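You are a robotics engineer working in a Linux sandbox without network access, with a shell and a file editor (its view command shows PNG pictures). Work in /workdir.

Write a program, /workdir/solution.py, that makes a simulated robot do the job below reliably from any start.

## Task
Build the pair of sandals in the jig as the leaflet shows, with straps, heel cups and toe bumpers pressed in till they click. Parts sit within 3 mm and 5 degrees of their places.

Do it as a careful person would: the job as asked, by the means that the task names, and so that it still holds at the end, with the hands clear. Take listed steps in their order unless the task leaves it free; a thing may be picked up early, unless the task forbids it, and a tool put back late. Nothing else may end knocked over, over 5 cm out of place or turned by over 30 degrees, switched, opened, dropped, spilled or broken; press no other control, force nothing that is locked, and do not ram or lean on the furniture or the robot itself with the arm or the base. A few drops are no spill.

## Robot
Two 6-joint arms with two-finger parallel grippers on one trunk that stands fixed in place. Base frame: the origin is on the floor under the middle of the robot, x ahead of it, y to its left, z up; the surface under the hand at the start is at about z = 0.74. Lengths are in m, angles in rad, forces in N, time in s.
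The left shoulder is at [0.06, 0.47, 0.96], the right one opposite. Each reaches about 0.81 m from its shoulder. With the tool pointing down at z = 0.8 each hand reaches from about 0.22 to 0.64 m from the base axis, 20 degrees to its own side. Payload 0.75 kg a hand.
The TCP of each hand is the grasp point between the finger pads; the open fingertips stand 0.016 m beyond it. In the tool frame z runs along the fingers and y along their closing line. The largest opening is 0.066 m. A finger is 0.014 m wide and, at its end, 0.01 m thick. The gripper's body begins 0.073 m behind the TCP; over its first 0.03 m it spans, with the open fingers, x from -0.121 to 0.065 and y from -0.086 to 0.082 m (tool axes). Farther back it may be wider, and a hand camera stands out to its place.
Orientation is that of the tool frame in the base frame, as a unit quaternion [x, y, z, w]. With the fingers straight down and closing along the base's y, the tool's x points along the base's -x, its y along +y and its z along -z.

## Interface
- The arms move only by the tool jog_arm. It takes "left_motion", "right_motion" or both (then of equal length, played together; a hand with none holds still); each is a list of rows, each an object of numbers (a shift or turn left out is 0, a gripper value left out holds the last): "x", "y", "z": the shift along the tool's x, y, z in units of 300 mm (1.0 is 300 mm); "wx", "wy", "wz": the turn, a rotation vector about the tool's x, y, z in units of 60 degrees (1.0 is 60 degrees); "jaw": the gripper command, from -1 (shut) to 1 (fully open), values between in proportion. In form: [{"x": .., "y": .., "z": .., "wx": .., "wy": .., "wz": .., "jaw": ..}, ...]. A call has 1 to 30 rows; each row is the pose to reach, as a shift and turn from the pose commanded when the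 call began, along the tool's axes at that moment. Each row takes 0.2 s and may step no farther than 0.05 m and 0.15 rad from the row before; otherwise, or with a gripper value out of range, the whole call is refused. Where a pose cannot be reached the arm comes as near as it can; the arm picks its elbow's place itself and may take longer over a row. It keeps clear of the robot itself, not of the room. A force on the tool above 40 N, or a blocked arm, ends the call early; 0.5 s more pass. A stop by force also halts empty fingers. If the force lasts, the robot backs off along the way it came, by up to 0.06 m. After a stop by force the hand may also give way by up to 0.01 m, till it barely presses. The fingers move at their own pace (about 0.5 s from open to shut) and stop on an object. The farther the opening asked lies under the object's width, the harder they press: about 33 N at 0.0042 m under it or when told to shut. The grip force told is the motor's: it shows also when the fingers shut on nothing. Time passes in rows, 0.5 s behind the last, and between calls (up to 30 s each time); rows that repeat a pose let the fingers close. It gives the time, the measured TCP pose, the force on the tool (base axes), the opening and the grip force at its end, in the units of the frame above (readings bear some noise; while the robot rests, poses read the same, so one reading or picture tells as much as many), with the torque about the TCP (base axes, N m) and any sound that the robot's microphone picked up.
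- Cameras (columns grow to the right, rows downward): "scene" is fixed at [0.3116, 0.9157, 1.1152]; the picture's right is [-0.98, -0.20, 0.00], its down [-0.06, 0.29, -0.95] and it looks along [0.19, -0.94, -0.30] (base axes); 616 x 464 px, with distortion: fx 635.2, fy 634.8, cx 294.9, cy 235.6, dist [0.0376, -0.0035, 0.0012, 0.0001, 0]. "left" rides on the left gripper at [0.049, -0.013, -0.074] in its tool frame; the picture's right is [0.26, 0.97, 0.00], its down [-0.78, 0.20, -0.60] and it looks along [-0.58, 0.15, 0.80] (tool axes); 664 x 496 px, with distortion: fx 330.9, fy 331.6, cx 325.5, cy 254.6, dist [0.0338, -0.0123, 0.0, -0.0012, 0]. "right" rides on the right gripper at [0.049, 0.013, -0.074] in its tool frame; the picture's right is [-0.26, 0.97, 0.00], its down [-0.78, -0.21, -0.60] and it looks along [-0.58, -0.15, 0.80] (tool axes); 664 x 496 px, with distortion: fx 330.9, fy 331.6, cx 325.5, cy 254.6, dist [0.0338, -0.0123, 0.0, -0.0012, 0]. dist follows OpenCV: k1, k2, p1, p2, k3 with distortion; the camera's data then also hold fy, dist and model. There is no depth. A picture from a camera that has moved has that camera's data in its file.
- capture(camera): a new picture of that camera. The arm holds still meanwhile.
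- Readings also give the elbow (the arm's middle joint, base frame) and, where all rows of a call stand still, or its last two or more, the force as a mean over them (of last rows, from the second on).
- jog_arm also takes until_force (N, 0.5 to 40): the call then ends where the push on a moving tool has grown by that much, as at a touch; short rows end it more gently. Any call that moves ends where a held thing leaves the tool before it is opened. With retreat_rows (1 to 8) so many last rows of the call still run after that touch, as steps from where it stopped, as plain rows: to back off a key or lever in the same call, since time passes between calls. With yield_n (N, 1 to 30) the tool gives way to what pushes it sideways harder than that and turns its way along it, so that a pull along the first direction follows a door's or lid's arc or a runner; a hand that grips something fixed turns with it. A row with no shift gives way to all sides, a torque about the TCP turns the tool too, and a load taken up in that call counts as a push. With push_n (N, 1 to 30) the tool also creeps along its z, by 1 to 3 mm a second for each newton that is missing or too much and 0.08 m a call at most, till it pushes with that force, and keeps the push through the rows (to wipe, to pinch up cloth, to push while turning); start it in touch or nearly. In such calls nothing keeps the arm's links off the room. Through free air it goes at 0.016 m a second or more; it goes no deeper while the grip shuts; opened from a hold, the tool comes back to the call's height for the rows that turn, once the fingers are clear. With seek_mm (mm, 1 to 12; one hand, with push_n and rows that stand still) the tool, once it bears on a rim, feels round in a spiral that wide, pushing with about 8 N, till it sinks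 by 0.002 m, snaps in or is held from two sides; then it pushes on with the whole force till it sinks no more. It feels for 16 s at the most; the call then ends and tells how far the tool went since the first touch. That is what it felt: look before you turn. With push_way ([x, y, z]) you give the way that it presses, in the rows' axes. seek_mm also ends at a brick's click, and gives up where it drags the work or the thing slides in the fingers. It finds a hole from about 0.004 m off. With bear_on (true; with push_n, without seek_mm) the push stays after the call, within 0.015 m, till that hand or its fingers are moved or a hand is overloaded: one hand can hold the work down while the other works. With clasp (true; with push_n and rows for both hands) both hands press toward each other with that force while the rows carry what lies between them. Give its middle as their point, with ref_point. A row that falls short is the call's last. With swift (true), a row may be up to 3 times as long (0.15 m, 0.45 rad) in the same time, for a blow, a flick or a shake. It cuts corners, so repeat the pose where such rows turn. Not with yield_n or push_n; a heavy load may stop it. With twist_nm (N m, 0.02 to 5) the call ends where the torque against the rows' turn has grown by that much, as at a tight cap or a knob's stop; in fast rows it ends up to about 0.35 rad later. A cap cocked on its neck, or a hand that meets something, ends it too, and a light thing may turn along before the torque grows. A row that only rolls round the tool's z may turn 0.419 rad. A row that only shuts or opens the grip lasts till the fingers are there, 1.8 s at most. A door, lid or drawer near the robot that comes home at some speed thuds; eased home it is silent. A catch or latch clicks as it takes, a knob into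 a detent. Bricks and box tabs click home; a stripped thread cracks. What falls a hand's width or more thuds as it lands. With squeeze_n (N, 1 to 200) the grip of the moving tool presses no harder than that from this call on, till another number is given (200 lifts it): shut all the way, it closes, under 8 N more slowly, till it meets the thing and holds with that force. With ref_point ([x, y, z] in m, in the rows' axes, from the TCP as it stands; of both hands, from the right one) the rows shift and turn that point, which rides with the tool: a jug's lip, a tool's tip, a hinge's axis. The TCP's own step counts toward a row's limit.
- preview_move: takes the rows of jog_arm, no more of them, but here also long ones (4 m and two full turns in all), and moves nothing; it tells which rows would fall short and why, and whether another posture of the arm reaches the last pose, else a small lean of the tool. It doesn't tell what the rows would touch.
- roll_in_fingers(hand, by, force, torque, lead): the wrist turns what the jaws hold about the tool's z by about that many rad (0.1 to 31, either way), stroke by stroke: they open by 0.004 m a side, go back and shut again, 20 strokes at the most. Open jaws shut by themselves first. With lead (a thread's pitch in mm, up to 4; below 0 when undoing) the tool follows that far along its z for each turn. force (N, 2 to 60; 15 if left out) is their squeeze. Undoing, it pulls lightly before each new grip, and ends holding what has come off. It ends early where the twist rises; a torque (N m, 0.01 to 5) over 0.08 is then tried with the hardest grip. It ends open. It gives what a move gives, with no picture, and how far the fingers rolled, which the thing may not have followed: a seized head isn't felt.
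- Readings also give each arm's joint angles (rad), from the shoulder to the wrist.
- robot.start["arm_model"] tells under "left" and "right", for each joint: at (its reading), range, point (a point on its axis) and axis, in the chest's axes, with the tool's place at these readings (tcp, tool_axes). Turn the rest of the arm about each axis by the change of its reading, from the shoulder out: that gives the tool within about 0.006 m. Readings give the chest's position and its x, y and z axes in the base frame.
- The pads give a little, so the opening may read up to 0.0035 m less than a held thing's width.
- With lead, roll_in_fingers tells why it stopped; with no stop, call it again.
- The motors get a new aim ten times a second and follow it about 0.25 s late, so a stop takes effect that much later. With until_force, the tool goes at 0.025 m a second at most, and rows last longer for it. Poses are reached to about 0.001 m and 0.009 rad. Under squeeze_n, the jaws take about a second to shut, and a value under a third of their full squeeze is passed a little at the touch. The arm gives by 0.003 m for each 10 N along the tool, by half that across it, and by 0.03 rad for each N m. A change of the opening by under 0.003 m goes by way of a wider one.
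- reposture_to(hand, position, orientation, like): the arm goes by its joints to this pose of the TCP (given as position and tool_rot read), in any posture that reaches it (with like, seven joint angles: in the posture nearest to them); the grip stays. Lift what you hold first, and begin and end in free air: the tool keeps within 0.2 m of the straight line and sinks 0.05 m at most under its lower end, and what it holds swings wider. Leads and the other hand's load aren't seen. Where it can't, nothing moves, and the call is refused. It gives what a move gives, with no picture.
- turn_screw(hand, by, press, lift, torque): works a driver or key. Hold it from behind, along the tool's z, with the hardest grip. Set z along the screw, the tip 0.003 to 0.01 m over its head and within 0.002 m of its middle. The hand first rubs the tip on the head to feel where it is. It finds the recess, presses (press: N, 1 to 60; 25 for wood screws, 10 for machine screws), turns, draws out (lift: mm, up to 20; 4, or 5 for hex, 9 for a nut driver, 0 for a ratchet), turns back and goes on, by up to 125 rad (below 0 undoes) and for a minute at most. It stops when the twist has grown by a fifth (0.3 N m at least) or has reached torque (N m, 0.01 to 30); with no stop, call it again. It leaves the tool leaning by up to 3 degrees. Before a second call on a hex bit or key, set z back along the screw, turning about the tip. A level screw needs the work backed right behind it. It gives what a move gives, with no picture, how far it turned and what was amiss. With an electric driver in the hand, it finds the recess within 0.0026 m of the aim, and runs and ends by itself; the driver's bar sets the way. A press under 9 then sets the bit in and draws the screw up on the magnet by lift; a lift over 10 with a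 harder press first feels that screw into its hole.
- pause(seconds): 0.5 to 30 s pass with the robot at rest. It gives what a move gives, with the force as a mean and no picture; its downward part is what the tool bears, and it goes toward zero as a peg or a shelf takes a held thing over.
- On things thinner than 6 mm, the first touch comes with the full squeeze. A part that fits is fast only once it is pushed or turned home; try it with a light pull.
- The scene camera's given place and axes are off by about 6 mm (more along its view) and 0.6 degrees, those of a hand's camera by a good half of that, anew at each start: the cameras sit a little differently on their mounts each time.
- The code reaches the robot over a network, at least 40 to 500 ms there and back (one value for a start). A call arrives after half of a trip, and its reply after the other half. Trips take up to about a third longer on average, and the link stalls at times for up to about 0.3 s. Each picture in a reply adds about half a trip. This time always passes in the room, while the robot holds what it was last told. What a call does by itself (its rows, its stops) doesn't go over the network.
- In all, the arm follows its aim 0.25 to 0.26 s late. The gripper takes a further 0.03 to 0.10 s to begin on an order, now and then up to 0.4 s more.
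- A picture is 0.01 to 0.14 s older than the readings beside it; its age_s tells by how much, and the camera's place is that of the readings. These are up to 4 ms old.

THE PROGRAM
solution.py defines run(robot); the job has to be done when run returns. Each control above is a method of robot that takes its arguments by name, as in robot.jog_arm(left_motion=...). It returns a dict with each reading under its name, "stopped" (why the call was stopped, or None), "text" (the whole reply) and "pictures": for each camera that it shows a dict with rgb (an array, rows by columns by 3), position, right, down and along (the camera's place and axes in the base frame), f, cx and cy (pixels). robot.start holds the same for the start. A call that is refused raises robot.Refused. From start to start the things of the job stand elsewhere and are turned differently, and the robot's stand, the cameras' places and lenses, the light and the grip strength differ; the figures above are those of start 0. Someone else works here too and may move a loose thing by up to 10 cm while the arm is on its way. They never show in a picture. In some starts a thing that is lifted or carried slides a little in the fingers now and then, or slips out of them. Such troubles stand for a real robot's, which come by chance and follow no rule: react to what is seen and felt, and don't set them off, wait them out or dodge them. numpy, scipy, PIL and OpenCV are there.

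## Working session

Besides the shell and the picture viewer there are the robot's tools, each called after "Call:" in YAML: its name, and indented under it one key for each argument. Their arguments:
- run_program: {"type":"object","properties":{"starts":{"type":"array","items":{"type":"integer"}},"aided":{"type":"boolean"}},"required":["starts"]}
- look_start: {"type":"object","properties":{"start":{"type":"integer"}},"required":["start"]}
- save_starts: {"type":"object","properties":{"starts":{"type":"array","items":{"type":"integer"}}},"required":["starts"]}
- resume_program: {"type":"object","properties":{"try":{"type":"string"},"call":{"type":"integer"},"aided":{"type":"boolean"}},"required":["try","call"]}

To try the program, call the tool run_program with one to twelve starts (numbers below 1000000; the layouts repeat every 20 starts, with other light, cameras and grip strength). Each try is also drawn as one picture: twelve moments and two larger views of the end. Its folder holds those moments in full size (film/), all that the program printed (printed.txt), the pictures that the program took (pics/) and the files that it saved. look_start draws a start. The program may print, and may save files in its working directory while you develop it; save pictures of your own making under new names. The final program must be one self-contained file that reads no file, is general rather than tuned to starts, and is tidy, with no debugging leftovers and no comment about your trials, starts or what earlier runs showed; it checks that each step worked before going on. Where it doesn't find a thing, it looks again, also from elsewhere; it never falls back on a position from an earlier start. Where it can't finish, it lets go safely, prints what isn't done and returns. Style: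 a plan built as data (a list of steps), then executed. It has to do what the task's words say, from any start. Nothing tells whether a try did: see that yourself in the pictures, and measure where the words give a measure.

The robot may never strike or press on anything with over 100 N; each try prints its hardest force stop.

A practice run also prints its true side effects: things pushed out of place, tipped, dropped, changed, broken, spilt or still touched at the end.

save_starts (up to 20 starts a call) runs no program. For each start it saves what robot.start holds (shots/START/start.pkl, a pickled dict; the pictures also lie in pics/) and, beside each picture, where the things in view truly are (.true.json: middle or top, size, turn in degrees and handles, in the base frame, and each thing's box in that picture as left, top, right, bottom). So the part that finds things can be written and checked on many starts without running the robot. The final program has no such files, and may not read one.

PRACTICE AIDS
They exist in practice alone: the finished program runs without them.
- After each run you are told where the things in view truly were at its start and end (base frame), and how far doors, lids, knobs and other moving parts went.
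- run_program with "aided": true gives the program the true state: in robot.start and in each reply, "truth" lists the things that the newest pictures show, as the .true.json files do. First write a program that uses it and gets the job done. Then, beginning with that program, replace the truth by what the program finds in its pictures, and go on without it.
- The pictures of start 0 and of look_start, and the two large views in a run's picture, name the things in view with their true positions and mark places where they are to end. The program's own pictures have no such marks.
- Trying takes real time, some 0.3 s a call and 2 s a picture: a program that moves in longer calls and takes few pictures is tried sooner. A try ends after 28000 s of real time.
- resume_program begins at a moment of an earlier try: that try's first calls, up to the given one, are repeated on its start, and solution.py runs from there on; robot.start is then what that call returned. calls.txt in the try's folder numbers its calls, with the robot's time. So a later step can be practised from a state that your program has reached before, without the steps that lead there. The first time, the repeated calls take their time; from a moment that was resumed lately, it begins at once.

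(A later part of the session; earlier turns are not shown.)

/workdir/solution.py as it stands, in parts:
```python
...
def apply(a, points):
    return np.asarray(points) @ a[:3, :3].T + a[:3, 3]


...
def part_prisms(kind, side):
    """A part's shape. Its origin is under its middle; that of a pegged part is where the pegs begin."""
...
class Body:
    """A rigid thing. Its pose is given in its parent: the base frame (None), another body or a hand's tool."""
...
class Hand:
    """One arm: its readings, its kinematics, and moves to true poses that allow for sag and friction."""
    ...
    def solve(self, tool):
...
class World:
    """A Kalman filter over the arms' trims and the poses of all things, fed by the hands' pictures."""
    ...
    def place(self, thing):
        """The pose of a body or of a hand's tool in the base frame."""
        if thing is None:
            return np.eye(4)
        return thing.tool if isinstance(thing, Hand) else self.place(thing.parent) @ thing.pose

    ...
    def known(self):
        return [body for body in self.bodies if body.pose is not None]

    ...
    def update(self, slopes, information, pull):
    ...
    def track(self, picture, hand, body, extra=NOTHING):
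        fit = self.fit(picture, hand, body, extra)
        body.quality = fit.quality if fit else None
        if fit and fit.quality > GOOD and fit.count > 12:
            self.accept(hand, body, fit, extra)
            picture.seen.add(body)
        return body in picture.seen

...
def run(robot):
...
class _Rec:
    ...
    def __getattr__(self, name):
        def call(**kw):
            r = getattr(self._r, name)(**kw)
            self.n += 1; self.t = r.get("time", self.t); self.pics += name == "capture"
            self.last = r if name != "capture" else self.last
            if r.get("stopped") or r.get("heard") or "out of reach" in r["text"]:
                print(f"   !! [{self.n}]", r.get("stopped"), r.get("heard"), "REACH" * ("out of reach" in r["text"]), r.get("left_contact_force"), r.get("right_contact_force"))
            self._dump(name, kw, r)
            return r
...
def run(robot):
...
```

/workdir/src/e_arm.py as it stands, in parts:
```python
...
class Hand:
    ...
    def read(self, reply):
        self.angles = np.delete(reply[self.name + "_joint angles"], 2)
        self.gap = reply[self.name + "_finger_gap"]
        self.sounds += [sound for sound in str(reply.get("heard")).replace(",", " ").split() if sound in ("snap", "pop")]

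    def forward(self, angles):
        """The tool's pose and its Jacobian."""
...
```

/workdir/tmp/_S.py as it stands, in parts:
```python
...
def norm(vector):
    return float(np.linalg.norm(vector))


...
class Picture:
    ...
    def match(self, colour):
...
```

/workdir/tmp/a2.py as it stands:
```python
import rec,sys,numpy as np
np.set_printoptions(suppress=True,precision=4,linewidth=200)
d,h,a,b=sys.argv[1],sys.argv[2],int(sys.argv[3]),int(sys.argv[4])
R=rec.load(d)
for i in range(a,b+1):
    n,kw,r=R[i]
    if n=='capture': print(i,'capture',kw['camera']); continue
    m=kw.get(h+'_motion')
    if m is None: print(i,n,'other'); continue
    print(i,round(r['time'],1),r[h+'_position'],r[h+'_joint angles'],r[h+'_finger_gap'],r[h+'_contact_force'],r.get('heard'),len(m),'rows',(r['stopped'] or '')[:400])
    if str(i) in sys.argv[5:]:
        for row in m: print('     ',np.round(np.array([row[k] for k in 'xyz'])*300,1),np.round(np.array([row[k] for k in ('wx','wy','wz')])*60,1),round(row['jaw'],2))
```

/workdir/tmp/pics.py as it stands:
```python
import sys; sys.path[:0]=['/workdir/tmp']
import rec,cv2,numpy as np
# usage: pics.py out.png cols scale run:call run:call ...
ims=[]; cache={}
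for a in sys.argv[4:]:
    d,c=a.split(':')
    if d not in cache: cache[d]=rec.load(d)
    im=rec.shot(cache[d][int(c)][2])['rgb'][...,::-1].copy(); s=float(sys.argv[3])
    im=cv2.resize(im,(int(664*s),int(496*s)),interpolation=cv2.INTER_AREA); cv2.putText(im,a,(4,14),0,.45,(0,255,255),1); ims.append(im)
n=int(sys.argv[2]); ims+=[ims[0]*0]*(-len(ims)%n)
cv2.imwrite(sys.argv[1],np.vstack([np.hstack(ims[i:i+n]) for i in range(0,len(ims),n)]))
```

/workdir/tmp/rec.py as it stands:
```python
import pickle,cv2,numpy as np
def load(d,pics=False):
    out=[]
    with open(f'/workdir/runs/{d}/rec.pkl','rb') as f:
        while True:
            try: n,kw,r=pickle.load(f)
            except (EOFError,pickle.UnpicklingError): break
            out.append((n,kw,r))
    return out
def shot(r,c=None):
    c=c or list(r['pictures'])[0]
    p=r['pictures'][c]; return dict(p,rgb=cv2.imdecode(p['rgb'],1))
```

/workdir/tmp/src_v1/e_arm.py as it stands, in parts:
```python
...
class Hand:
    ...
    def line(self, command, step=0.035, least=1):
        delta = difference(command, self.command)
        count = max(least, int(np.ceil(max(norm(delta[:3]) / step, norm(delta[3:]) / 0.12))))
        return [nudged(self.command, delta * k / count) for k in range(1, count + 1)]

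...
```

```bash
cd /workdir/tmp && export OMP_NUM_THREADS=1 && python - <<'EOF'
import rec
for d in ('018_start4','018_start10','018_start7'):
    R=rec.load(d)
    print(d,[(i,n,kw.get('camera','')[:1]) for i,(n,kw,r) in enumerate(R[:22]) if n=='capture'])
R=rec.load('018_start4'); print(R[3][2]['truth'][:2] if isinstance(R[3][2]['truth'],list) else R[3][2]['truth'])
EOF
```

```text
018_start4 [(3, 'capture', 'l'), (5, 'capture', 'l'), (7, 'capture', 'l'), (8, 'capture', 'r'), (10, 'capture', 'r'), (12, 'capture', 'l'), (16, 'capture', 'l'), (19, 'capture', 'l')]
018_start10 [(3, 'capture', 'l'), (5, 'capture', 'l'), (6, 'capture', 'r'), (8, 'capture', 'r'), (10, 'capture', 'r'), (12, 'capture', 'r'), (14, 'capture', 'l'), (20, 'capture', 'l')]
018_start7 [(3, 'capture', 'l'), (5, 'capture', 'l'), (6, 'capture', 'r'), (8, 'capture', 'r'), (10, 'capture', 'l'), (14, 'capture', 'l'), (17, 'capture', 'l')]
[{'name': 'left outsole', 'centre': [0.489, 0.149, 0.746], 'size': [0.203, 0.071, 0.012], 'yaw': 4.0, 'tilt': 0, 'foot_top_z': [0.74, 0.752]}, {'name': 'left footbed', 'centre': [0.496, 0.268, 0.746], 'size': [0.203, 0.071, 0.012], 'yaw': -5.0, 'tilt': 0, 'foot_top_z': [0.74, 0.752]}]
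```

```bash
cd /workdir/tmp && export OMP_NUM_THREADS=1 && python pics.py m1.png 3 0.75 018_start4:5 018_start4:10 018_start10:8 018_start7:48 018_start7:66 018_start14:53 2>&1 | tail -3; grep -n "" ../runs/018_start14/log.txt | sed -n '/STEP shank -1/,+8p' | cut -c1-150
```

```text
    c=c or list(r['pictures'])[0]
           ~~~~~~~~~~~~~~~~~~~^^^
IndexError: list index out of range
37:[51] == STEP shank -1
38:[51] grasp right shank right 233 tilt 22 skew 90
39:[55] seen 0.69 [ 0.4 -7.2 -0.  -0.  -0.   0.2]
40:   !! [56] stopped in row 5 (right hand): the force on the tool passed its limit at 47 N (the readings are from after the stop); the commanded pose
41:   !! [57] stopped in row 5 (right hand): the force on the tool passed its limit at 41 N (the readings are from after the stop); the commanded pose
42:[57] reach [ 8.8  4.5 45.1] [ 1.2 -2.7  0.7]
43:   !! [58] stopped in row 6 (right hand): the force on the tool passed its limit at 43 N (the readings are from after the stop); the commanded pose
44:[58] reach [ 9.4  5.4 45.6] [ 1.3 -3.   0.9]
45:   !! [59] stopped in row 5 (right hand): the force on the tool passed its limit at 41 N (the readings are from after the stop); the commanded pose
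```

```bash
cd /workdir/tmp && export OMP_NUM_THREADS=1 && sed -i "s/im=rec.shot(cache\[d\]\[int(c)\]\[2\])/c=int(c)\n    while cache[d][c][0]!='capture': c-=1\n    im=rec.shot(cache[d][c][2])/" pics.py && python pics.py m1.png 3 0.75 018_start4:5 018_start4:10 018_start10:8 018_start7:48 018_start7:66 018_start14:55 2>&1 | tail -3
```

```text
(no output)
```

View /workdir/tmp/m1.png

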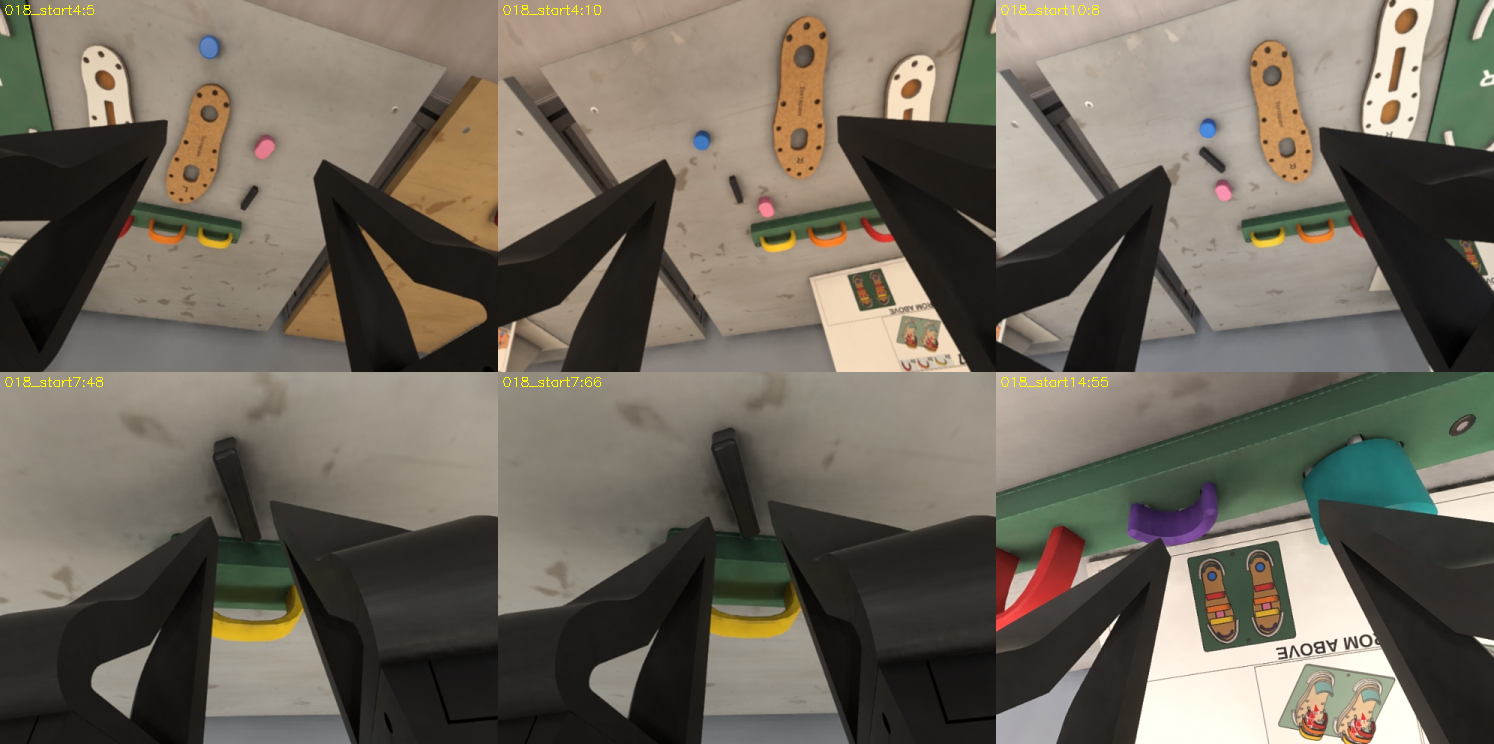

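```bash
cd /workdir/tmp && export OMP_NUM_THREADS=1 && cat > slips.py <<'EOF'
import rec,sys,re,numpy as np,glob
np.set_printoptions(suppress=True,precision=3,linewidth=200)
for d in sys.argv[1:]:
    R=rec.load(d); log=open(f'/workdir/runs/{d}/log.txt').read().split('\n')
    steps=[(int(re.match(r'\[(\d+)',l)[1]),l.split('STEP')[1]) for l in log if 'STEP' in l]
    for i,(n,kw,r) in enumerate(R):
        if 'left the tool' in (r.get('stopped') or ''):
            h='left' if 'left_motion' in kw else 'right'
            j=i
            while not (R[j][0]=='jog_arm' and h+'_motion' in R[j][1] and R[j][1][h+'_motion'][0]['jaw']>-1): j-=1
            j+=1
            while h+'_motion' not in R[j][1]: j+=1
            k=i-1
            while R[k][0]!='jog_arm': k-=1
            print(d,i,[s for c,s in steps if c<=i][-1],h,'closed call',j,'dt %.1f'%(r['time']-R[j][2]['time']),'from',R[j][2][h+'_position'],'prev',R[k][2][h+'_position'],'at',r[h+'_position'],'gap',R[k][2][h+'_finger_gap'],r[h+'_finger_gap'],r['stopped'][:17],len(kw[h+'_motion']),r.get('heard'))
EOF
python slips.py 018_start{5,6,8,9,10,11}; cd ../runs;  for s in 6 9 10 8 12 13; do echo "-- $s"; grep -n "" 018_start$s/log.txt | sed -n '/STEP heel cup 1/,/drawn/p' | cut -d: -f2- | cut -c1-100 | grep -v STEP; done
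```

```text
018_start5 406  toe bumper 1 left closed call 357 dt 107.0 from [0.638, 0.0739, 0.7917] prev [0.553, -0.0114, 0.8188] at [0.5506, -0.0087, 0.7961] gap 0.0417 0.0 stopped in row 9  9 None
018_start6 162  heel cushion -1 right closed call 159 dt 6.0 from [0.3306, -0.421, 0.7667] prev [0.3307, -0.4174, 0.8036] at [0.3982, -0.1222, 0.802] gap 0.0219 0.0002 stopped in row 13 13 None
018_start6 280  heel cup 1 right closed call 277 dt 5.4 from [0.6603, -0.0367, 0.7892] prev [0.6589, -0.0367, 0.8138] at [0.6586, -0.0355, 0.8281] gap 0.0429 0.0 stopped in row 3  3 None
018_start8 189  footbed 1 left closed call 186 dt 3.7 from [0.4244, 0.2645, 0.7619] prev [0.4236, 0.2639, 0.8023] at [0.4235, 0.2623, 0.8028] gap 0.0539 0.0 stopped in row 2  12 None
018_start9 283  heel cup 1 right closed call 280 dt 5.2 from [0.6375, -0.0013, 0.7932] prev [0.6369, -0.0023, 0.8181] at [0.6378, -0.0004, 0.8276] gap 0.0429 0.0 stopped in row 3  3 None
018_start10 246  heel cup 1 right closed call 243 dt 5.2 from [0.6487, -0.0149, 0.7904] prev [0.6511, -0.0142, 0.8178] at [0.6504, -0.0146, 0.8232] gap 0.0425 0.0001 stopped in row 3  3 None
018_start10 420  toe strap -1 right closed call 418 dt 2.9 from [0.6395, -0.4261, 0.7825] prev [0.6395, -0.4261, 0.7825] at [0.64, -0.4253, 0.8065] gap 0.0593 0.0425 stopped in row 8  8 None
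018_start10 477  instep strap -1 right closed call 473 dt 8.4 from [0.6387, -0.2603, 0.7866] prev [0.6387, -0.2573, 0.8594] at [0.4496, -0.1172, 0.8592] gap 0.0444 0.0086 stopped in row 11 11 pop
018_start11 465  middle strap -1 right closed call 463 dt 4.8 from [0.6374, -0.3406, 0.7835] prev [0.6374, -0.3406, 0.7835] at [0.6427, -0.3407, 0.815] gap 0.0596 0.0223 stopped in row 12 12 None
018_start11 466  middle strap -1 right closed call 463 dt 5.9 from [0.6374, -0.3406, 0.7835] prev [0.6427, -0.3407, 0.815] at [0.6416, -0.3403, 0.8187] gap 0.0223 0.0003 stopped in row 2  6 None
-- 6
[270] grasp left heel cup right 158 tilt 64 skew 24
[273] seen 0.89 [-0.2 -0.1  0.   0.  -0.   0.2]
[274] reach [0.9 0.  1.7] [-0.  -0.   0.1]
[275] reach [-0.6 -1.  -2.4] [-0.2  0.1  0. ]
[276] reach [-0.8  1.2 -0.3] [-0.   0.4  0.1]
[277] gap 0.0429 0.0425
[278] held 0.88 [ 2.   0.5  2.4 -0.3 -0.3  0.1]
[279] drawn [-3.   0.1 23.8] 0.0429
-- 9
[260] grasp left heel cup right 112 tilt 58 skew 24
[263] seen 0.94 [-0.   0.1  0.  -0.  -0.   0.1]
[264] reach [1.8 2.  5.3] [ 0.  -0.5  0.3]
[265] reach [-1.5 -1.  -5.7] [-0.2  0.5 -0.1]
[266] reach [1.4 0.8 5.5] [ 0.2 -0.3 -0.1]
[267] TROUBLE the hand did not get to the left heel cup
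[267] grasp left heel cup right 112 tilt 58 skew 24
[269] seen 0.96 [-0. -0.  0. -0. -0.  0.]
[270] reach [0.8 1.5 0.7] [ 0.1 -0.4  0.1]
[271] reach [ 1.2 -1.5  1.9] [-0.1  0.3  0. ]
[272] reach [-1.7 -1.1 -6. ] [-0.3  0.8  0.1]
[273] TROUBLE the hand did not get to the left heel cup
[273] grasp left heel cup right 112 tilt 58 skew 24
[276] seen 0.97 [-0. -0. -0. -0. -0.  0.]
[277] reach [0.1 2.  0.4] [ 0.4 -0.2 -0.1]
[278] reach [ 0.1 -0.5  2.6] [ 0.1 -0.3  0.2]
[279] reach [2.  0.1 0.4] [-0.   0.2 -0.3]
[280] gap 0.043 0.0425
[281] held 0.89 [ 2.3  0.5  0.9 -0.1 -0.2 -0.3]
[282] drawn [-1.3 -0.5 25. ] 0.0429
-- 10
[229] grasp left heel cup right 219 tilt 58 skew 24
[232] seen 0.96 [-0.1  0.   0.   0.  -0.   0.1]
[234] reach [2.5 1.  8.6] [ 0.5 -0.4 -0.1]
[235] reach [ 0.9 -0.4  3.2] [ 0.5 -0.  -0.2]
[236] reach [1.4 0.3 5.1] [-0.3 -0.5  0.1]
[237] TROUBLE the hand did not get to the left heel cup
[237] grasp left heel cup right 215 tilt 58 skew 24
[239] seen 0.95 [ 0.  -0.  -0.   0.  -0.   0.1]
[240] reach [ 1.1 -0.2  4.9] [ 0.1 -0.5 -0.2]
[241] reach [1.3 2.5 7.6] [ 0.7 -0.5  0.1]
[242] reach [0.6 1.  4.7] [-0.  -0.5  0.2]
[243] gap 0.0426 0.0425
[244] held 0.91 [ 0.  -0.7  0.4 -0.2  0.3  0.1]
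[245] drawn [ 1.3  0.8 25.6] 0.0425
-- 8
[238] grasp left heel cup right 109 tilt 61 skew 20
[241] seen 0.96 [-0.2 -0.1  0.  -0.  -0.   0. ]
[242] reach [ 0.5 -1.5 -0.3] [-0.2 -0.3 -0. ]
[243] reach [-0.3 -0.2 -0.9] [-0.  -0.2  0. ]
[244] gap 0.0439 0.0436
[245] held 0.88 [ 1.1 -0.1  2.5  0.1 -0.3 -0.5]
[246] drawn [ 1.3  0.1 28.2] 0.0438
-- 12
[256] grasp left heel cup right 124 tilt 58 skew 24
[259] seen 0.96 [-0.1 -0.1  0.   0.  -0.   0.1]
[260] reach [1.5 1.4 5.5] [ 0.3 -0.4 -0.2]
[261] reach [-1.2 -1.7 -3.9] [0.1 0.6 0.1]
[262] reach [-1.2  2.8  0.3] [ 0.1  0.2 -0. ]
[263] gap 0.0426 0.0425
[264] held 0.66 [ 1.1  0.8  1.2 -0.  -0.3 -0.2]
[265] drawn [-1.3 -0.1 24.4] 0.0424
-- 13
[265] grasp left heel cup right 107 tilt 58 skew 20
[268] seen 0.97 [-0.1 -0.   0.   0.  -0.   0.1]
[269] reach [1.3 1.5 5.3] [ 0.6 -0.5 -0.2]
[270] reach [ 0.  -0.2 -0.3] [-0.   0.3  0.1]
[271] gap 0.0435 0.0436
[272] held 0.88 [-0.4 -1.2 -3.2 -0.6  0.1  0.1]
[273] drawn [ 1.1 -1.9 29.4] 0.0437
```

```bash
cd /workdir/runs && grep -n "" 018_start5/log.txt | sed -n '/STEP shank 1/,/STEP heel cushion 1/p' | cut -d: -f2- | cut -c1-100 | grep -v "  try" ; echo; grep -n "" 018_start6/log.txt | sed -n '/STEP shank 1/,+9p' | cut -d: -f2- | cut -c1-100; cd ../tmp; python a2.py 018_start5 left 72 82 | cut -c1-170; python a2.py 018_start9 right 263 266 | cut -c1-170
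```

```text
[68] == STEP shank 1
[68] grasp left shank left 13 tilt 13 skew 0
[71] seen 0.58 [ 1.5 -0.7  0.   0.  -0.   0.2]
[73] reach [1.4 0.1 2.1] [-0.  -0.3  0.1]
[74] reach [-1.2 -2.   0.7] [ 0.3  0.7 -0.4]
[75] reach [ 3.  -2.2  4.6] [ 0.   0.2 -0.1]
[76] TROUBLE the hand did not get to the left shank
[76] grasp left shank left 13 tilt 13 skew 0
[78] seen 0.56 [-0.3 -0.   0.   0.  -0.  -0.3]
[79] reach [1.  1.7 0.3] [ 0.1 -0.2  0.5]
[80] reach [ 0.4  0.8 -0.3] [-0.1 -0.   0.1]
[81] gap 0.0089 0.01
[82] held 0.55 [ 0.1 -0.5 -0.3  0.2 -0.2  2.4]
[91] hover [ 2.4 -1.  10.7 -0.6 -1.1 -0.1] 0.72 6
[95] hover [-0.3  1.2  8.9  0.1  0.1  0.1] 0.71 6
[101] hover [-1.   1.4  7.5  0.4  0.2  0.2] 0.74 6
[105] hover [ 0.2  0.  11.8  0.1  0.   0.2] 0.75 6
[106] sink 2.5 1.5 [ 0.6 -0.1  2.7  0.1 -0.1  0.1] []
[107] sink 0 4 [ 0.7 -1.7  3.2 -0.1 -0.4 -0.3] []
[108] sink 0 8 [ 0.5 -2.3  2.6 -0.3 -0.4 -0.2] []
[110] placed left shank [ 2.4 -4.1  1.4  0.4  1.1  1.1] 0.8 []
[110] == STEP heel cushion 1

[76] == STEP shank 1
[76] grasp left shank left 10 tilt 10 skew 0
[79] seen 0.63 [-0.  -0.7  0.  -0.   0.  -1.1]
[80] reach [ 1.5 -0.5  0.9] [-0.2 -0.2  0.5]
[81] reach [-2.4  4.2 -0.6] [ 0.2  0.9 -0.2]
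[82] reach [ 2.8 -2.3  3.6] [ 0.2  0.1 -0. ]
[83] TROUBLE the hand did not get to the left shank
[83] grasp left shank left 10 tilt 10 skew 0
[85] seen 0.56 [ 0.2  0.1  0.  -0.  -0.   0. ]
[86] reach [1.4 0.1 1.5] [-0.2 -0.3 -0.2]
72 166.1 [0.5718, 0.371, 0.7738] [0.18, 0.733, 0.0, 1.452, 0.037, 0.796, -0.321] 0.0238 [-3.7, 0.9, 1.9] None 4 rows 
73 168.2 [0.5742, 0.3682, 0.7637] [0.18, 0.752, 0.0, 1.45, 0.04, 0.775, -0.326] 0.0238 [-3.3, 0.8, 1.6] None 5 rows 
74 171.0 [0.5718, 0.3696, 0.7624] [0.185, 0.757, 0.0, 1.442, 0.037, 0.796, -0.328] 0.0238 [-4.5, 1.8, 0.2] None 4 rows 
75 173.3 [0.5756, 0.3689, 0.7668] [0.183, 0.757, 0.0, 1.428, 0.04, 0.801, -0.326] 0.0238 [2.3, -0.9, -2.0] None 6 rows 
76 177.2 [0.5757, 0.3696, 0.7971] [0.182, 0.703, 0.0, 1.421, 0.037, 0.864, -0.326] 0.0238 [1.0, 0.0, -2.4] None 15 rows 
77 179.1 [0.5746, 0.3707, 0.7839] [0.18, 0.717, 0.0, 1.443, 0.04, 0.822, -0.326] 0.0238 [-0.3, -0.6, 0.8] None 4 rows 
78 capture left
79 182.2 [0.5735, 0.3721, 0.7621] [0.178, 0.754, 0.0, 1.454, 0.038, 0.771, -0.326] 0.0238 [1.3, 0.6, 1.3] None 6 rows 
80 184.1 [0.5714, 0.3709, 0.763] [0.178, 0.756, 0.0, 1.452, 0.045, 0.775, -0.337] 0.0238 [-3.4, -0.5, 1.8] None 4 rows 
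81 185.8 [0.573, 0.3712, 0.7616] [0.178, 0.756, 0.0, 1.452, 0.042, 0.771, -0.342] 0.0089 [-2.7, 1.3, 0.8] None 3 rows 
82 capture left
263 capture right
264 518.4 [0.6379, 0.0001, 0.7968] [0.752, 1.199, 0.0, 0.761, -1.004, 0.312, 1.183] 0.057 [-2.1, -1.7, 3.3] None 8 rows 
265 520.1 [0.6335, -0.0043, 0.7861] [0.752, 1.204, 0.0, 0.78, -1.019, 0.309, 1.21] 0.057 [0.6, 0.5, 0.6] None 5 rows 
266 522.5 [0.638, -0.0032, 0.7987] [0.752, 1.194, 0.0, 0.77, -1.014, 0.314, 1.201] 0.057 [1.3, 0.9, -3.1] None 8 rows 
```

```bash
cd /workdir/tmp && cat replay.py; echo ------; cat replay2.py; cd ../runs; cat 018_start*/log.txt | grep -E "^\[[0-9]+\] reach" | wc -l;  cat 018_start*/log.txt | grep -E "try" | wc -l; cat 018_start*/log.txt | grep -E "hover" | wc -l; cat 018_start*/log.txt | grep -E "placed" | wc -l; cat 018_start*/log.txt | grep -E "blocked" | wc -l
```

```text
# replays a recorded run through its own solution.py, dumping states after each step
import sys,os,types,pickle; sys.path[:0]=['/workdir','/workdir/tmp']
import rec,numpy as np
d=sys.argv[1]; R=rec.load(d); src=open(f'/workdir/runs/{d}/solution.py').read()
src=src[:src.index('# ================= development harness')]
dev=open('/workdir/dev.py').read()
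m=types.ModuleType('S'); exec(src+dev,m.__dict__)
class Rb:
    Refused=RuntimeError; start=R[0][2]; n=0
    def __getattr__(s,name):
        def call(**kw):
            s.n+=1; n,k,r=R[s.n]; assert n==name,(s.n,n,name)
            return dict(r,pictures={c:rec.shot(r,c) for c in r['pictures']}) if r.get('pictures') else r
        return call
os.chdir(f'/workdir/runs/{d}'); m.Builder.note=lambda *a:None
m._run(Rb())
------
# replays a run, printing the lag filter between calls a and b
import sys,os,types,pickle; sys.path[:0]=['/workdir','/workdir/tmp']
import rec,numpy as np
np.set_printoptions(suppress=True,precision=1,linewidth=200)
d=sys.argv[1]; a,b=int(sys.argv[2]),int(sys.argv[3]); R=rec.load(d); src=open(f'/workdir/runs/{d}/solution.py').read()
src=src[:src.index('# ================= development harness')]
m=types.ModuleType('S'); exec(src,m.__dict__)
class Rb:
    Refused=RuntimeError; start=R[0][2]; n=0
    def __getattr__(s,name):
        def call(**kw):
            s.n+=1; n,k,r=R[s.n]; assert n==name,(s.n,n,name)
            if s.n>b: sys.exit()
            return dict(r,pictures={c:rec.shot(r,c) for c in r['pictures']}) if r.get('pictures') else r
        return call
f=m.Hand.follow
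def follow(s,track,pace,push=None):
    o=f(s,track,pace,push)
    if s.robot.n>=a and s.name==sys.argv[4]: print(s.robot.n,'goal',track[-1].round(3)[1:3].tolist(),'miss',(s.angles-track[-1])*1e3,'cmd',(s.solve(s.command)-track[-1])[1:3]*1e3,s.ways[1:3],'bias',s.lag[:6]*1e3,'aim',s.lag[16:]*1e3, 'fr',s.lag[7:9]*1e3,'sag',s.lag[12:14]*1e3)
    return o
m.Hand.follow=follow
m.run(Rb())
496
1286
438
217
114
```

```bash
cd /workdir/tmp && export OMP_NUM_THREADS=1 && cat > lagdata.py <<'EOF'
# collects every follow() of recorded runs by replaying them
import sys,os,types,pickle; sys.path[:0]=['/workdir','/workdir/tmp']
import rec,numpy as np,cv2
cv2.setNumThreads(1)
for d in sys.argv[1:]:
    R=rec.load(d); src=open(f'/workdir/runs/{d}/solution.py').read()
    src=src[:src.index('# ================= development harness')]
    m=types.ModuleType('S'); exec(src,m.__dict__)
    class Rb:
        Refused=RuntimeError; start=R[0][2]; n=0
        def __getattr__(s,name):
            def call(**kw):
                s.n+=1; n,k,r=R[s.n]; assert n==name,(s.n,n,name)
                return dict(r,pictures={c:rec.shot(r,c) for c in r['pictures']}) if r.get('pictures') else r
            return call
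    out=[]; cur={}
    f,sd=m.Hand.follow,m.Hand.send
    def follow(s,track,pace,push=None):
        cur.update(goal=track[-1],pace=pace.most,push=push,caller=sys._getframe(1).f_code.co_name+'<'+sys._getframe(2).f_code.co_name)
        o=f(s,track,pace,push); cur.clear(); return o
    def send(s,rows,openings=()):
        e=dict(cur,hand=s.name,n=s.robot.n+1,before=s.angles.copy(),aims=np.array([s.solve(r) for r in [s.command]+list(rows)]),ways=s.ways.copy(),run=s.run.copy(),lag=s.lag.copy(),load=str(s.load))
        o=sd(s,rows,openings); e.update(after=s.angles.copy(),ok=o,time=R[s.robot.n][2]['time'],force=R[s.robot.n][2][s.name+'_contact_force']); out.append(e); return o
    m.Hand.follow,m.Hand.send=follow,send
    try: m.run(Rb())
    except Exception as e: print(d,repr(e)[:100])
    pickle.dump(out,open(f'/workdir/runs/{d}/lag.pkl','wb')); print(d,len(out),len(R))
EOF
export MALLOC_TRIM_THRESHOLD_=2000000000 MALLOC_MMAP_THRESHOLD_=2000000000
(python lagdata.py 018_start{6,7,8,9,10} &  python lagdata.py 018_start{11,12,13,14,15}; wait)
```

```text
018_start6 352 500
018_start7 392 552
018_start8 329 454
018_start9 360 510
018_start10 347 497
018_start11 413 600
018_start12 343 492
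018_start13 338 473
018_start14 391 547
018_start15 355 502
```

```bash
cd /workdir/tmp && export OMP_NUM_THREADS=1 && cat > l1.py <<'EOF'
import pickle,sys,numpy as np,cv2
sys.path[:0]=['/workdir']; import build; S=build.load()
np.set_printoptions(suppress=True,precision=1,linewidth=200)
import rec
class Rb: start=None
Rb.start=rec.load('018_start8')[0][2]
H={n:S.Hand(Rb,n) for n in S.HANDS}
E=[]
for s in range(6,16):
    for e in pickle.load(open(f'/workdir/runs/018_start{s}/lag.pkl','rb')):
        e['s']=s; E.append(e)
F=[e for e in E if 'goal' in e and e['push'] is None and e['ok']]
from collections import defaultdict
G=defaultdict(list)
for e in F:
    h=H[e['hand']]; e['err']=(h.forward(e['after'])[0]-h.forward(e['goal'])[0])[:3,3]*1e3; e['jerr']=(e['after']-e['goal'])*1e3
    e['dist']=np.linalg.norm((h.forward(e['before'])[0]-h.forward(e['goal'])[0])[:3,3])*1e3
    G[e['caller'],'short' if e['dist']<7 else 'long'].append(e)
for k,v in sorted(G.items()):
    a=np.array([e['err'] for e in v]); j=np.array([e['jerr'] for e in v])
    print(k,len(v),'rms',np.sqrt((a**2).mean(0)),'med lat %.1f'%np.median(np.hypot(a[:,0],a[:,1])),'joint rms',np.sqrt((j**2).mean(0)),'along-way mean',(j*np.array([e['ways'] for e in v])).mean(0))
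im=np.full((900,1500,3),255,np.uint8)
for j in range(6):
    ox,oy=(j%3)*500+40,(j//3)*450+225
    cv2.line(im,(ox,oy),(ox+440,oy),0); cv2.putText(im,f'joint {j} err*way vs run (log 1..100 mrad)',(ox,oy-200),0,.5,0)
    for t in (-20,-10,10,20): cv2.line(im,(ox,oy-t*8),(ox+440,oy-t*8),(220,220,220))
    for t in (1,3,10,30,100): cv2.line(im,(ox+int(np.log10(t)*200),oy-170),(ox+int(np.log10(t)*200),oy+170),(220,220,220))
    for e in F:
        r=np.clip(e['run'][j]*1e3,.9,150); c=(255,0,0) if e['ways'][j]>0 else (0,0,255)
        cv2.circle(im,(ox+int(np.log10(r)*200+np.random.randn()*2),oy-int(np.clip(e['jerr'][j]*e['ways'][j],-25,25)*8)),1,c,-1)
cv2.imwrite('m1.png',im)
EOF
python l1.py
```

```text
('approach<line_up', 'long') 168 rms [1.  1.1 1.5] med lat 1.0 joint rms [1.5 3.7 6.5 5.4 5.5 5. ] along-way mean [-0.2  0.7  1.2 -0.1  0.2  0.6]
('approach<line_up', 'short') 820 rms [0.9 1.1 1.7] med lat 1.1 joint rms [1.6 2.8 5.3 3.2 4.9 3.7] along-way mean [-0.   0.6  0.9  0.5 -0.2  1.2]
('approach<press', 'long') 48 rms [1.  1.  2.1] med lat 1.2 joint rms [1.7 3.4 8.4 3.6 5.6 4.1] along-way mean [-0.7  0.5  1.6  0.2  0.6  0.8]
('approach<press', 'short') 17 rms [0.7 0.9 1.8] med lat 1.0 joint rms [1.5 3.4 7.4 3.4 5.8 4.1] along-way mean [-0.8  1.2  1.8 -0.2 -0.3 -0.3]
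('move<do', 'long') 10 rms [0.9 2.1 4. ] med lat 2.0 joint rms [ 3.7 10.3 10.1  8.5 11.1  7.6] along-way mean [ 2.6  5.1 -0.6 -3.6 -5.2 -2.8]
('move<pick', 'long') 243 rms [1.6 1.3 4.8] med lat 1.3 joint rms [ 2.1  7.3  9.3 11.2  7.  11.3] along-way mean [ 0.8 -1.   2.2  0.9  0.4  1.4]
('move<pick', 'short') 2 rms [3.  0.9 2. ] med lat 3.0 joint rms [ 1.9  3.   3.3  3.5 19.4  4.5] along-way mean [ -0.5  -1.8   1.1  -2.8 -14.   -0.1]
('move<reach', 'long') 211 rms [1.4 1.3 3. ] med lat 1.4 joint rms [2.5 4.9 7.4 7.7 5.7 8.3] along-way mean [ 0.8 -0.5  3.  -0.2  0.9  0.3]
('move<reach', 'short') 197 rms [1.2 1.3 2. ] med lat 1.2 joint rms [ 2.5  3.6  7.   9.9  5.7 10.2] along-way mean [0.3 1.6 2.8 0.7 1.6 1.8]
('move<survey', 'long') 28 rms [1.  0.7 0.9] med lat 0.9 joint rms [2.3 3.1 4.6 2.  3.6 3.9] along-way mean [-0.4  0.3  0.4  0.4  0.2  2.4]
('move<travel', 'long') 856 rms [2.  1.4 2.5] med lat 1.3 joint rms [ 3.3  6.5 12.1 26.   8.6 25.5] along-way mean [ 0.3  0.6  1.1 -0.4  0.6 -0.2]
('move<travel', 'short') 26 rms [1.  1.4 3.1] med lat 1.0 joint rms [0.9 3.  9.5 7.5 6.4 8.6] along-way mean [ 0.1  0.4  4.1 -0.7  1.3  0.1]
```

View /workdir/tmp/m1.png

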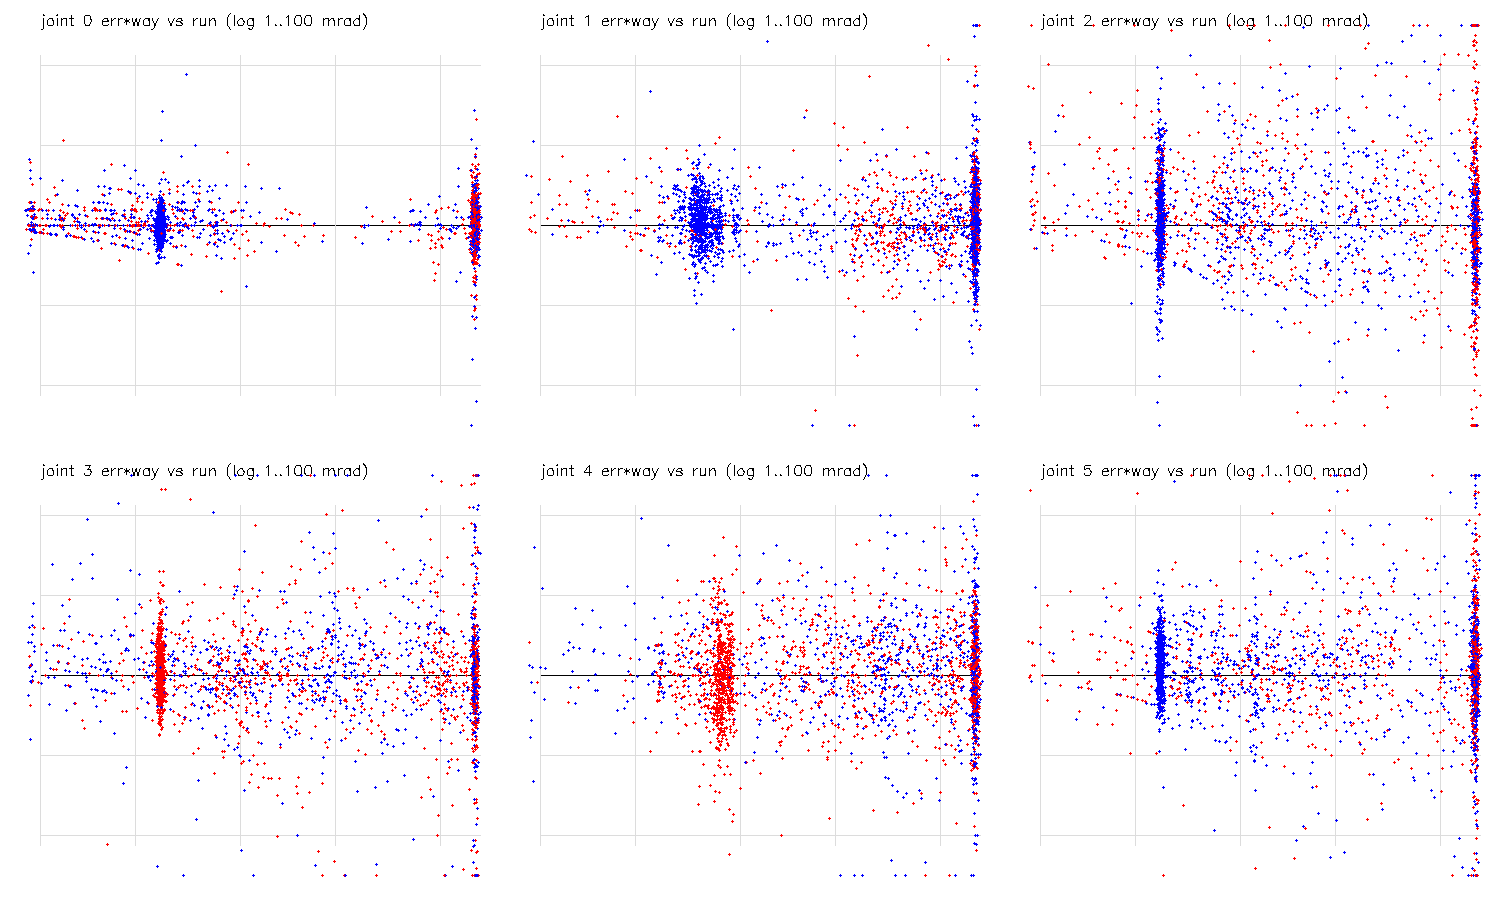

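```bash
cd /workdir/tmp && export OMP_NUM_THREADS=1 && python - <<'EOF'
import rec
R=rec.load('018_start5')
for i in range(78,112):
    n,kw,r=R[i]
    if n=='capture':
        print(i,[(t['name'],t['centre'],t['yaw'],t['tilt']) for t in r['truth'] if t['name'] in('shank','left outsole')])
EOF
python pics.py m1.png 3 0.75 018_start5:82 018_start5:91 018_start5:105 018_start5:110 018_start8:82 018_start9:82; python a2.py 018_start5 left 104 109 | cut -c1-150
```

```text
78 [('left outsole', [0.465, 0.009, 0.751], 0.0, 0), ('shank', [0.573, 0.373, 0.747], -25.0, 0), ('shank', [0.448, -0.112, 0.757], 0.0, 0)]
82 [('left outsole', [0.465, 0.009, 0.751], 0.0, 0), ('shank', [0.574, 0.373, 0.747], -25.0, 0), ('shank', [0.448, -0.112, 0.757], 0.0, 0)]
85 [('left outsole', [0.465, 0.009, 0.751], 0.0, 0), ('shank', [0.449, 0.013, 0.775], 2.0, 1), ('shank', [0.448, -0.112, 0.757], 0.0, 0)]
91 [('left outsole', [0.465, 0.009, 0.751], 0.0, 0), ('shank', [0.446, 0.01, 0.773], 1.0, 3), ('shank', [0.448, -0.112, 0.757], 0.0, 0)]
95 [('left outsole', [0.465, 0.009, 0.751], 0.0, 0), ('shank', [0.444, 0.012, 0.771], 1.0, 4), ('shank', [0.448, -0.112, 0.757], 0.0, 0)]
101 [('left outsole', [0.465, 0.009, 0.751], 0.0, 0), ('shank', [0.443, 0.012, 0.77], 1.0, 4), ('shank', [0.448, -0.112, 0.757], 0.0, 0)]
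105 [('left outsole', [0.465, 0.009, 0.751], 0.0, 0), ('shank', [0.445, 0.01, 0.774], 1.0, 4), ('shank', [0.448, -0.112, 0.757], 0.0, 0)]
110 [('left outsole', [0.465, 0.009, 0.751], 0.0, 0), ('shank', [0.445, 0.007, 0.764], 1.0, 0), ('shank', [0.448, -0.112, 0.757], 0.0, 0)]
104 239.7 [0.4543, 0.0172, 0.7897] [0.916, 1.103, 0.0, 0.651, -0.19, 1.346, 0.946] 0.0089 [-2.4, 2.8, 1.2] None 9 rows 
105 capture left
106 242.9 [0.4539, 0.0164, 0.7815] [0.916, 1.115, 0.0, 0.658, -0.192, 1.325, 0.948] 0.0089 [0.3, -0.1, 2.5] None 5 rows 
107 245.7 [0.4546, 0.0161, 0.7823] [0.918, 1.112, 0.0, 0.663, -0.194, 1.316, 0.944] 0.0089 [5.1, -5.8, 3.1] None 9 rows 
108 248.5 [0.4552, 0.0158, 0.7827] [0.918, 1.112, 0.0, 0.665, -0.192, 1.312, 0.946] 0.0089 [-4.0, 5.2, 12.5] None 9 rows 
109 253.1 [0.4556, 0.0151, 0.7967] [0.916, 1.101, 0.0, 0.639, -0.192, 1.349, 0.942] 0.0239 [-0.1, -1.2, -2.4] None 17 rows 
```

View /workdir/tmp/m1.png

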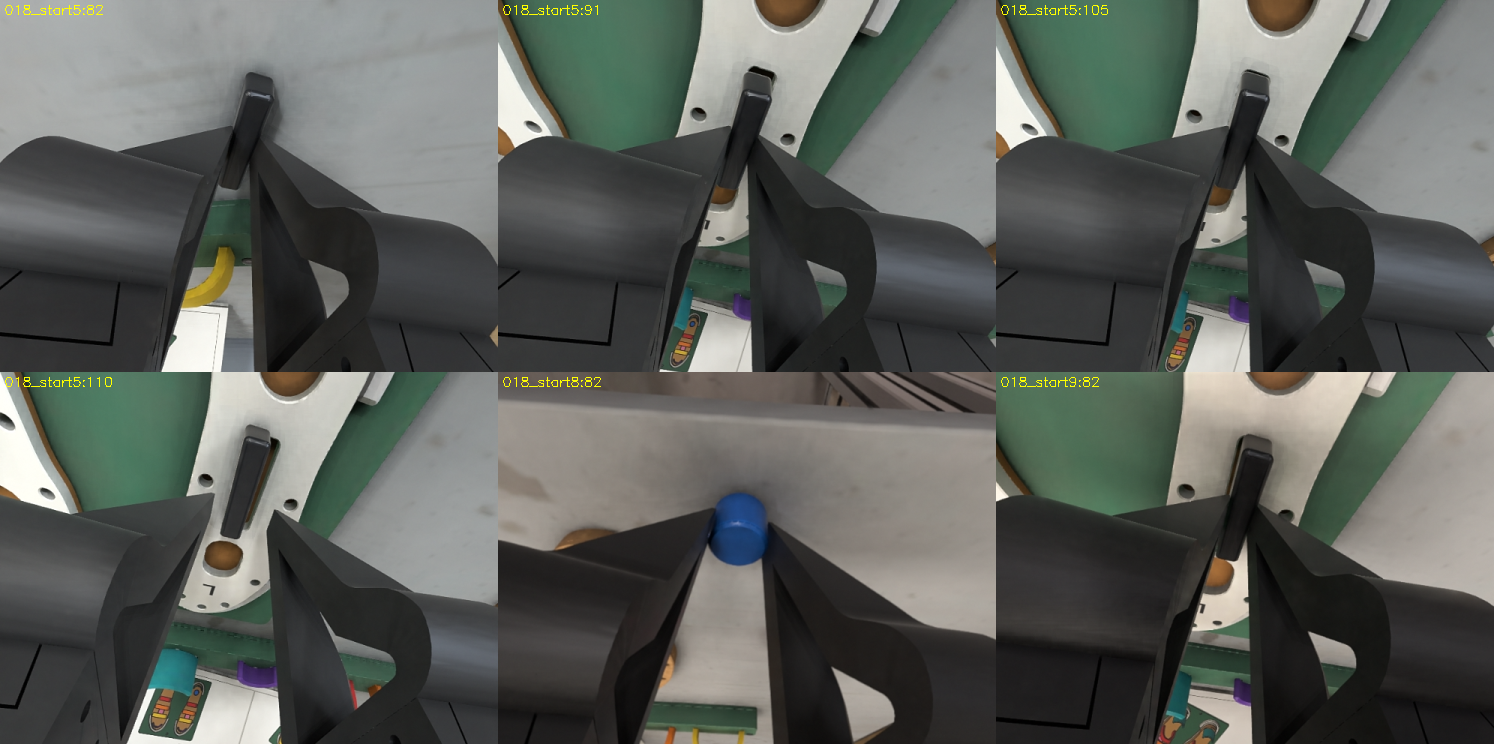

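```bash
cd /workdir/tmp && export OMP_NUM_THREADS=1 && cat > events.py <<'EOF'
# replays runs with their own code and records, for each look, the state before/after and the truth
import sys,os,types,pickle; sys.path[:0]=['/workdir','/workdir/tmp']
import rec,numpy as np,cv2
cv2.setNumThreads(1)
for d in sys.argv[1:]:
    R=rec.load(d); src=open(f'/workdir/runs/{d}/solution.py').read()
    src=src[:src.index('# ================= development harness')]
    m=types.ModuleType('S'); exec(src,m.__dict__)
    class Rb:
        Refused=RuntimeError; start=R[0][2]; n=0
        def __getattr__(s,name):
            def call(**kw):
                s.n+=1; n,k,r=R[s.n]; assert n==name,(s.n,n,name)
                return dict(r,pictures={c:rec.shot(r,c) for c in r['pictures']}) if r.get('pictures') else r
            return call
    out=[]; lk=m.World.look
    nm=lambda t: None if t is None else t.name if isinstance(t,m.Hand) else str(t)
    def state(w): return dict(cov=w.covariance.astype('f8').copy(),hands={h.name:dict(trim=h.trim.copy(),angles=h.angles,gap=h.gap,mount=h.mount,gains=h.gains,looked_from=h.looked_from,load=nm(h.load)) for h in w.hands.values()},bodies={str(b):(nm(b.parent),b.pose) for b in w.bodies})
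    def look(w,hand,subject=None,extra=m.FOUND,distance=0.2):
        e=dict(n=w.robot.n+1,hand=hand.name,subject=nm(subject),extra=extra,distance=distance,caller=sys._getframe(1).f_code.co_name,before=state(w),load=nm(hand.load))
        p=lk(w,hand,subject,extra,distance)
        e.update(places={str(b):w.place(b) for b in w.known()},quality={str(b):b.quality for b in w.known()},seen=[str(b) for b in p.seen],tool=hand.tool,truth=R[w.robot.n][2].get('truth'))
        out.append(e); return p
    m.World.look=look
    try: m.run(Rb())
    except Exception as e: print(d,repr(e)[:100])
    pickle.dump(out,open(f'/workdir/runs/{d}/looks.pkl','wb'))
EOF
export MALLOC_TRIM_THRESHOLD_=2000000000 MALLOC_MMAP_THRESHOLD_=2000000000
(python events.py 018_start{4,6,7,8,9,10} &  python events.py 018_start{5,11,12,13,14,15}; wait)
cat > h1.py <<'EOF'
import pickle,sys,numpy as np
sys.path[:0]=['/workdir']; import build; S=build.load()
np.set_printoptions(suppress=True,precision=1,linewidth=200)
from collections import defaultdict
B={str(b):b for b in [S.Body(k,s,S.part_prisms(k,s)) for k in S.COLOURS for s in (1,-1)]}
def truth_of(e,name):
    b=B[name]; c=S.apply(e['places'][name],b.middle)
    ts=[t for t in e['truth'] if t['name'].endswith(b.kind)]
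    if not ts: return None
    t=min(ts,key=lambda t:np.linalg.norm(np.array(t['centre'])-c)); return (c-np.array(t['centre']))*1e3,t
G=defaultdict(list)
if __name__=='__main__':
  for s in range(4,16):
    L=pickle.load(open(f'/workdir/runs/018_start{s}/looks.pkl','rb'))
    for e in L:
        if e['caller']=='line_up' and e['load']:
            b=B[e['load']]; base=e['load'].split()[0]+(' footbed' if b.kind in S.SOCKETS else ' outsole')
            if b.kind=='outsole': continue
            a,c=truth_of(e,e['load']),truth_of(e,base)
            if a and c and np.linalg.norm(a[0])<20 and np.linalg.norm(c[0])<8: G[b.kind].append((s,e['n'],a[0]-c[0],e['quality'][e['load']]))
  for k,v in G.items():
    a=np.array([x[2] for x in v]); m=np.median(a,0)
    print(k,len(v),'median',m,'sd',a.std(0),'q %.2f'%np.median([x[3] or 0 for x in v]),'worst',[(x[0],x[1],x[2]-m) for x in sorted(v,key=lambda x:-np.linalg.norm(x[2]-m))[:4] if np.linalg.norm(x[2]-m)>2.2])
EOF
python h1.py
```

```text
Still running in the background as job /tmp/bash_jobs.1000/5da127d89ac2 (pid 5552).
```

```bash
cd /tmp/bash_jobs.1000/5da127d89ac2; cat stdout | cut -c1-400; tail -3 stderr
```

```text
018_start4 ValueError('matmul: Input operand 1 does not have enough dimensions (has 0, gufunc core with signatu
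toe bumper 12 median [ 0.5 -1.5  1.2] sd [0.6 2.1 0.8] q 0.80 worst [(5, 371, array([-2. , -6.7, -2.4])), (15, 330, array([ 0.4,  2.5, -0.8]))]
shank 21 median [ 0.9  0.5 -0.7] sd [0.5 0.3 0.6] q 0.75 worst []
heel cushion 14 median [ 0.3  0.3 -0.1] sd [0.5 0.8 0.3] q 0.79 worst []
ball cushion 16 median [0.4 0.3 0.2] sd [0.4 0.7 0.3] q 0.93 worst []
footbed 17 median [ 0.2  0.1 -0.5] sd [0.5 0.4 0.3] q 0.90 worst []
heel cup 8 median [-0.9  0.1  0.7] sd [0.5 0.8 0.3] q 0.91 worst []
toe strap 8 median [ 0.2 -0.2  0.9] sd [0.3 0.9 0.4] q 0.74 worst [(15, 359, array([-0.2,  2.2,  0.5]))]
middle strap 8 median [0.2 0.4 1. ] sd [0.3 0.4 0.3] q 0.69 worst []
instep strap 6 median [0.2 0.6 0.9] sd [0.5 0.4 0.3] q 0.74 worst []
```

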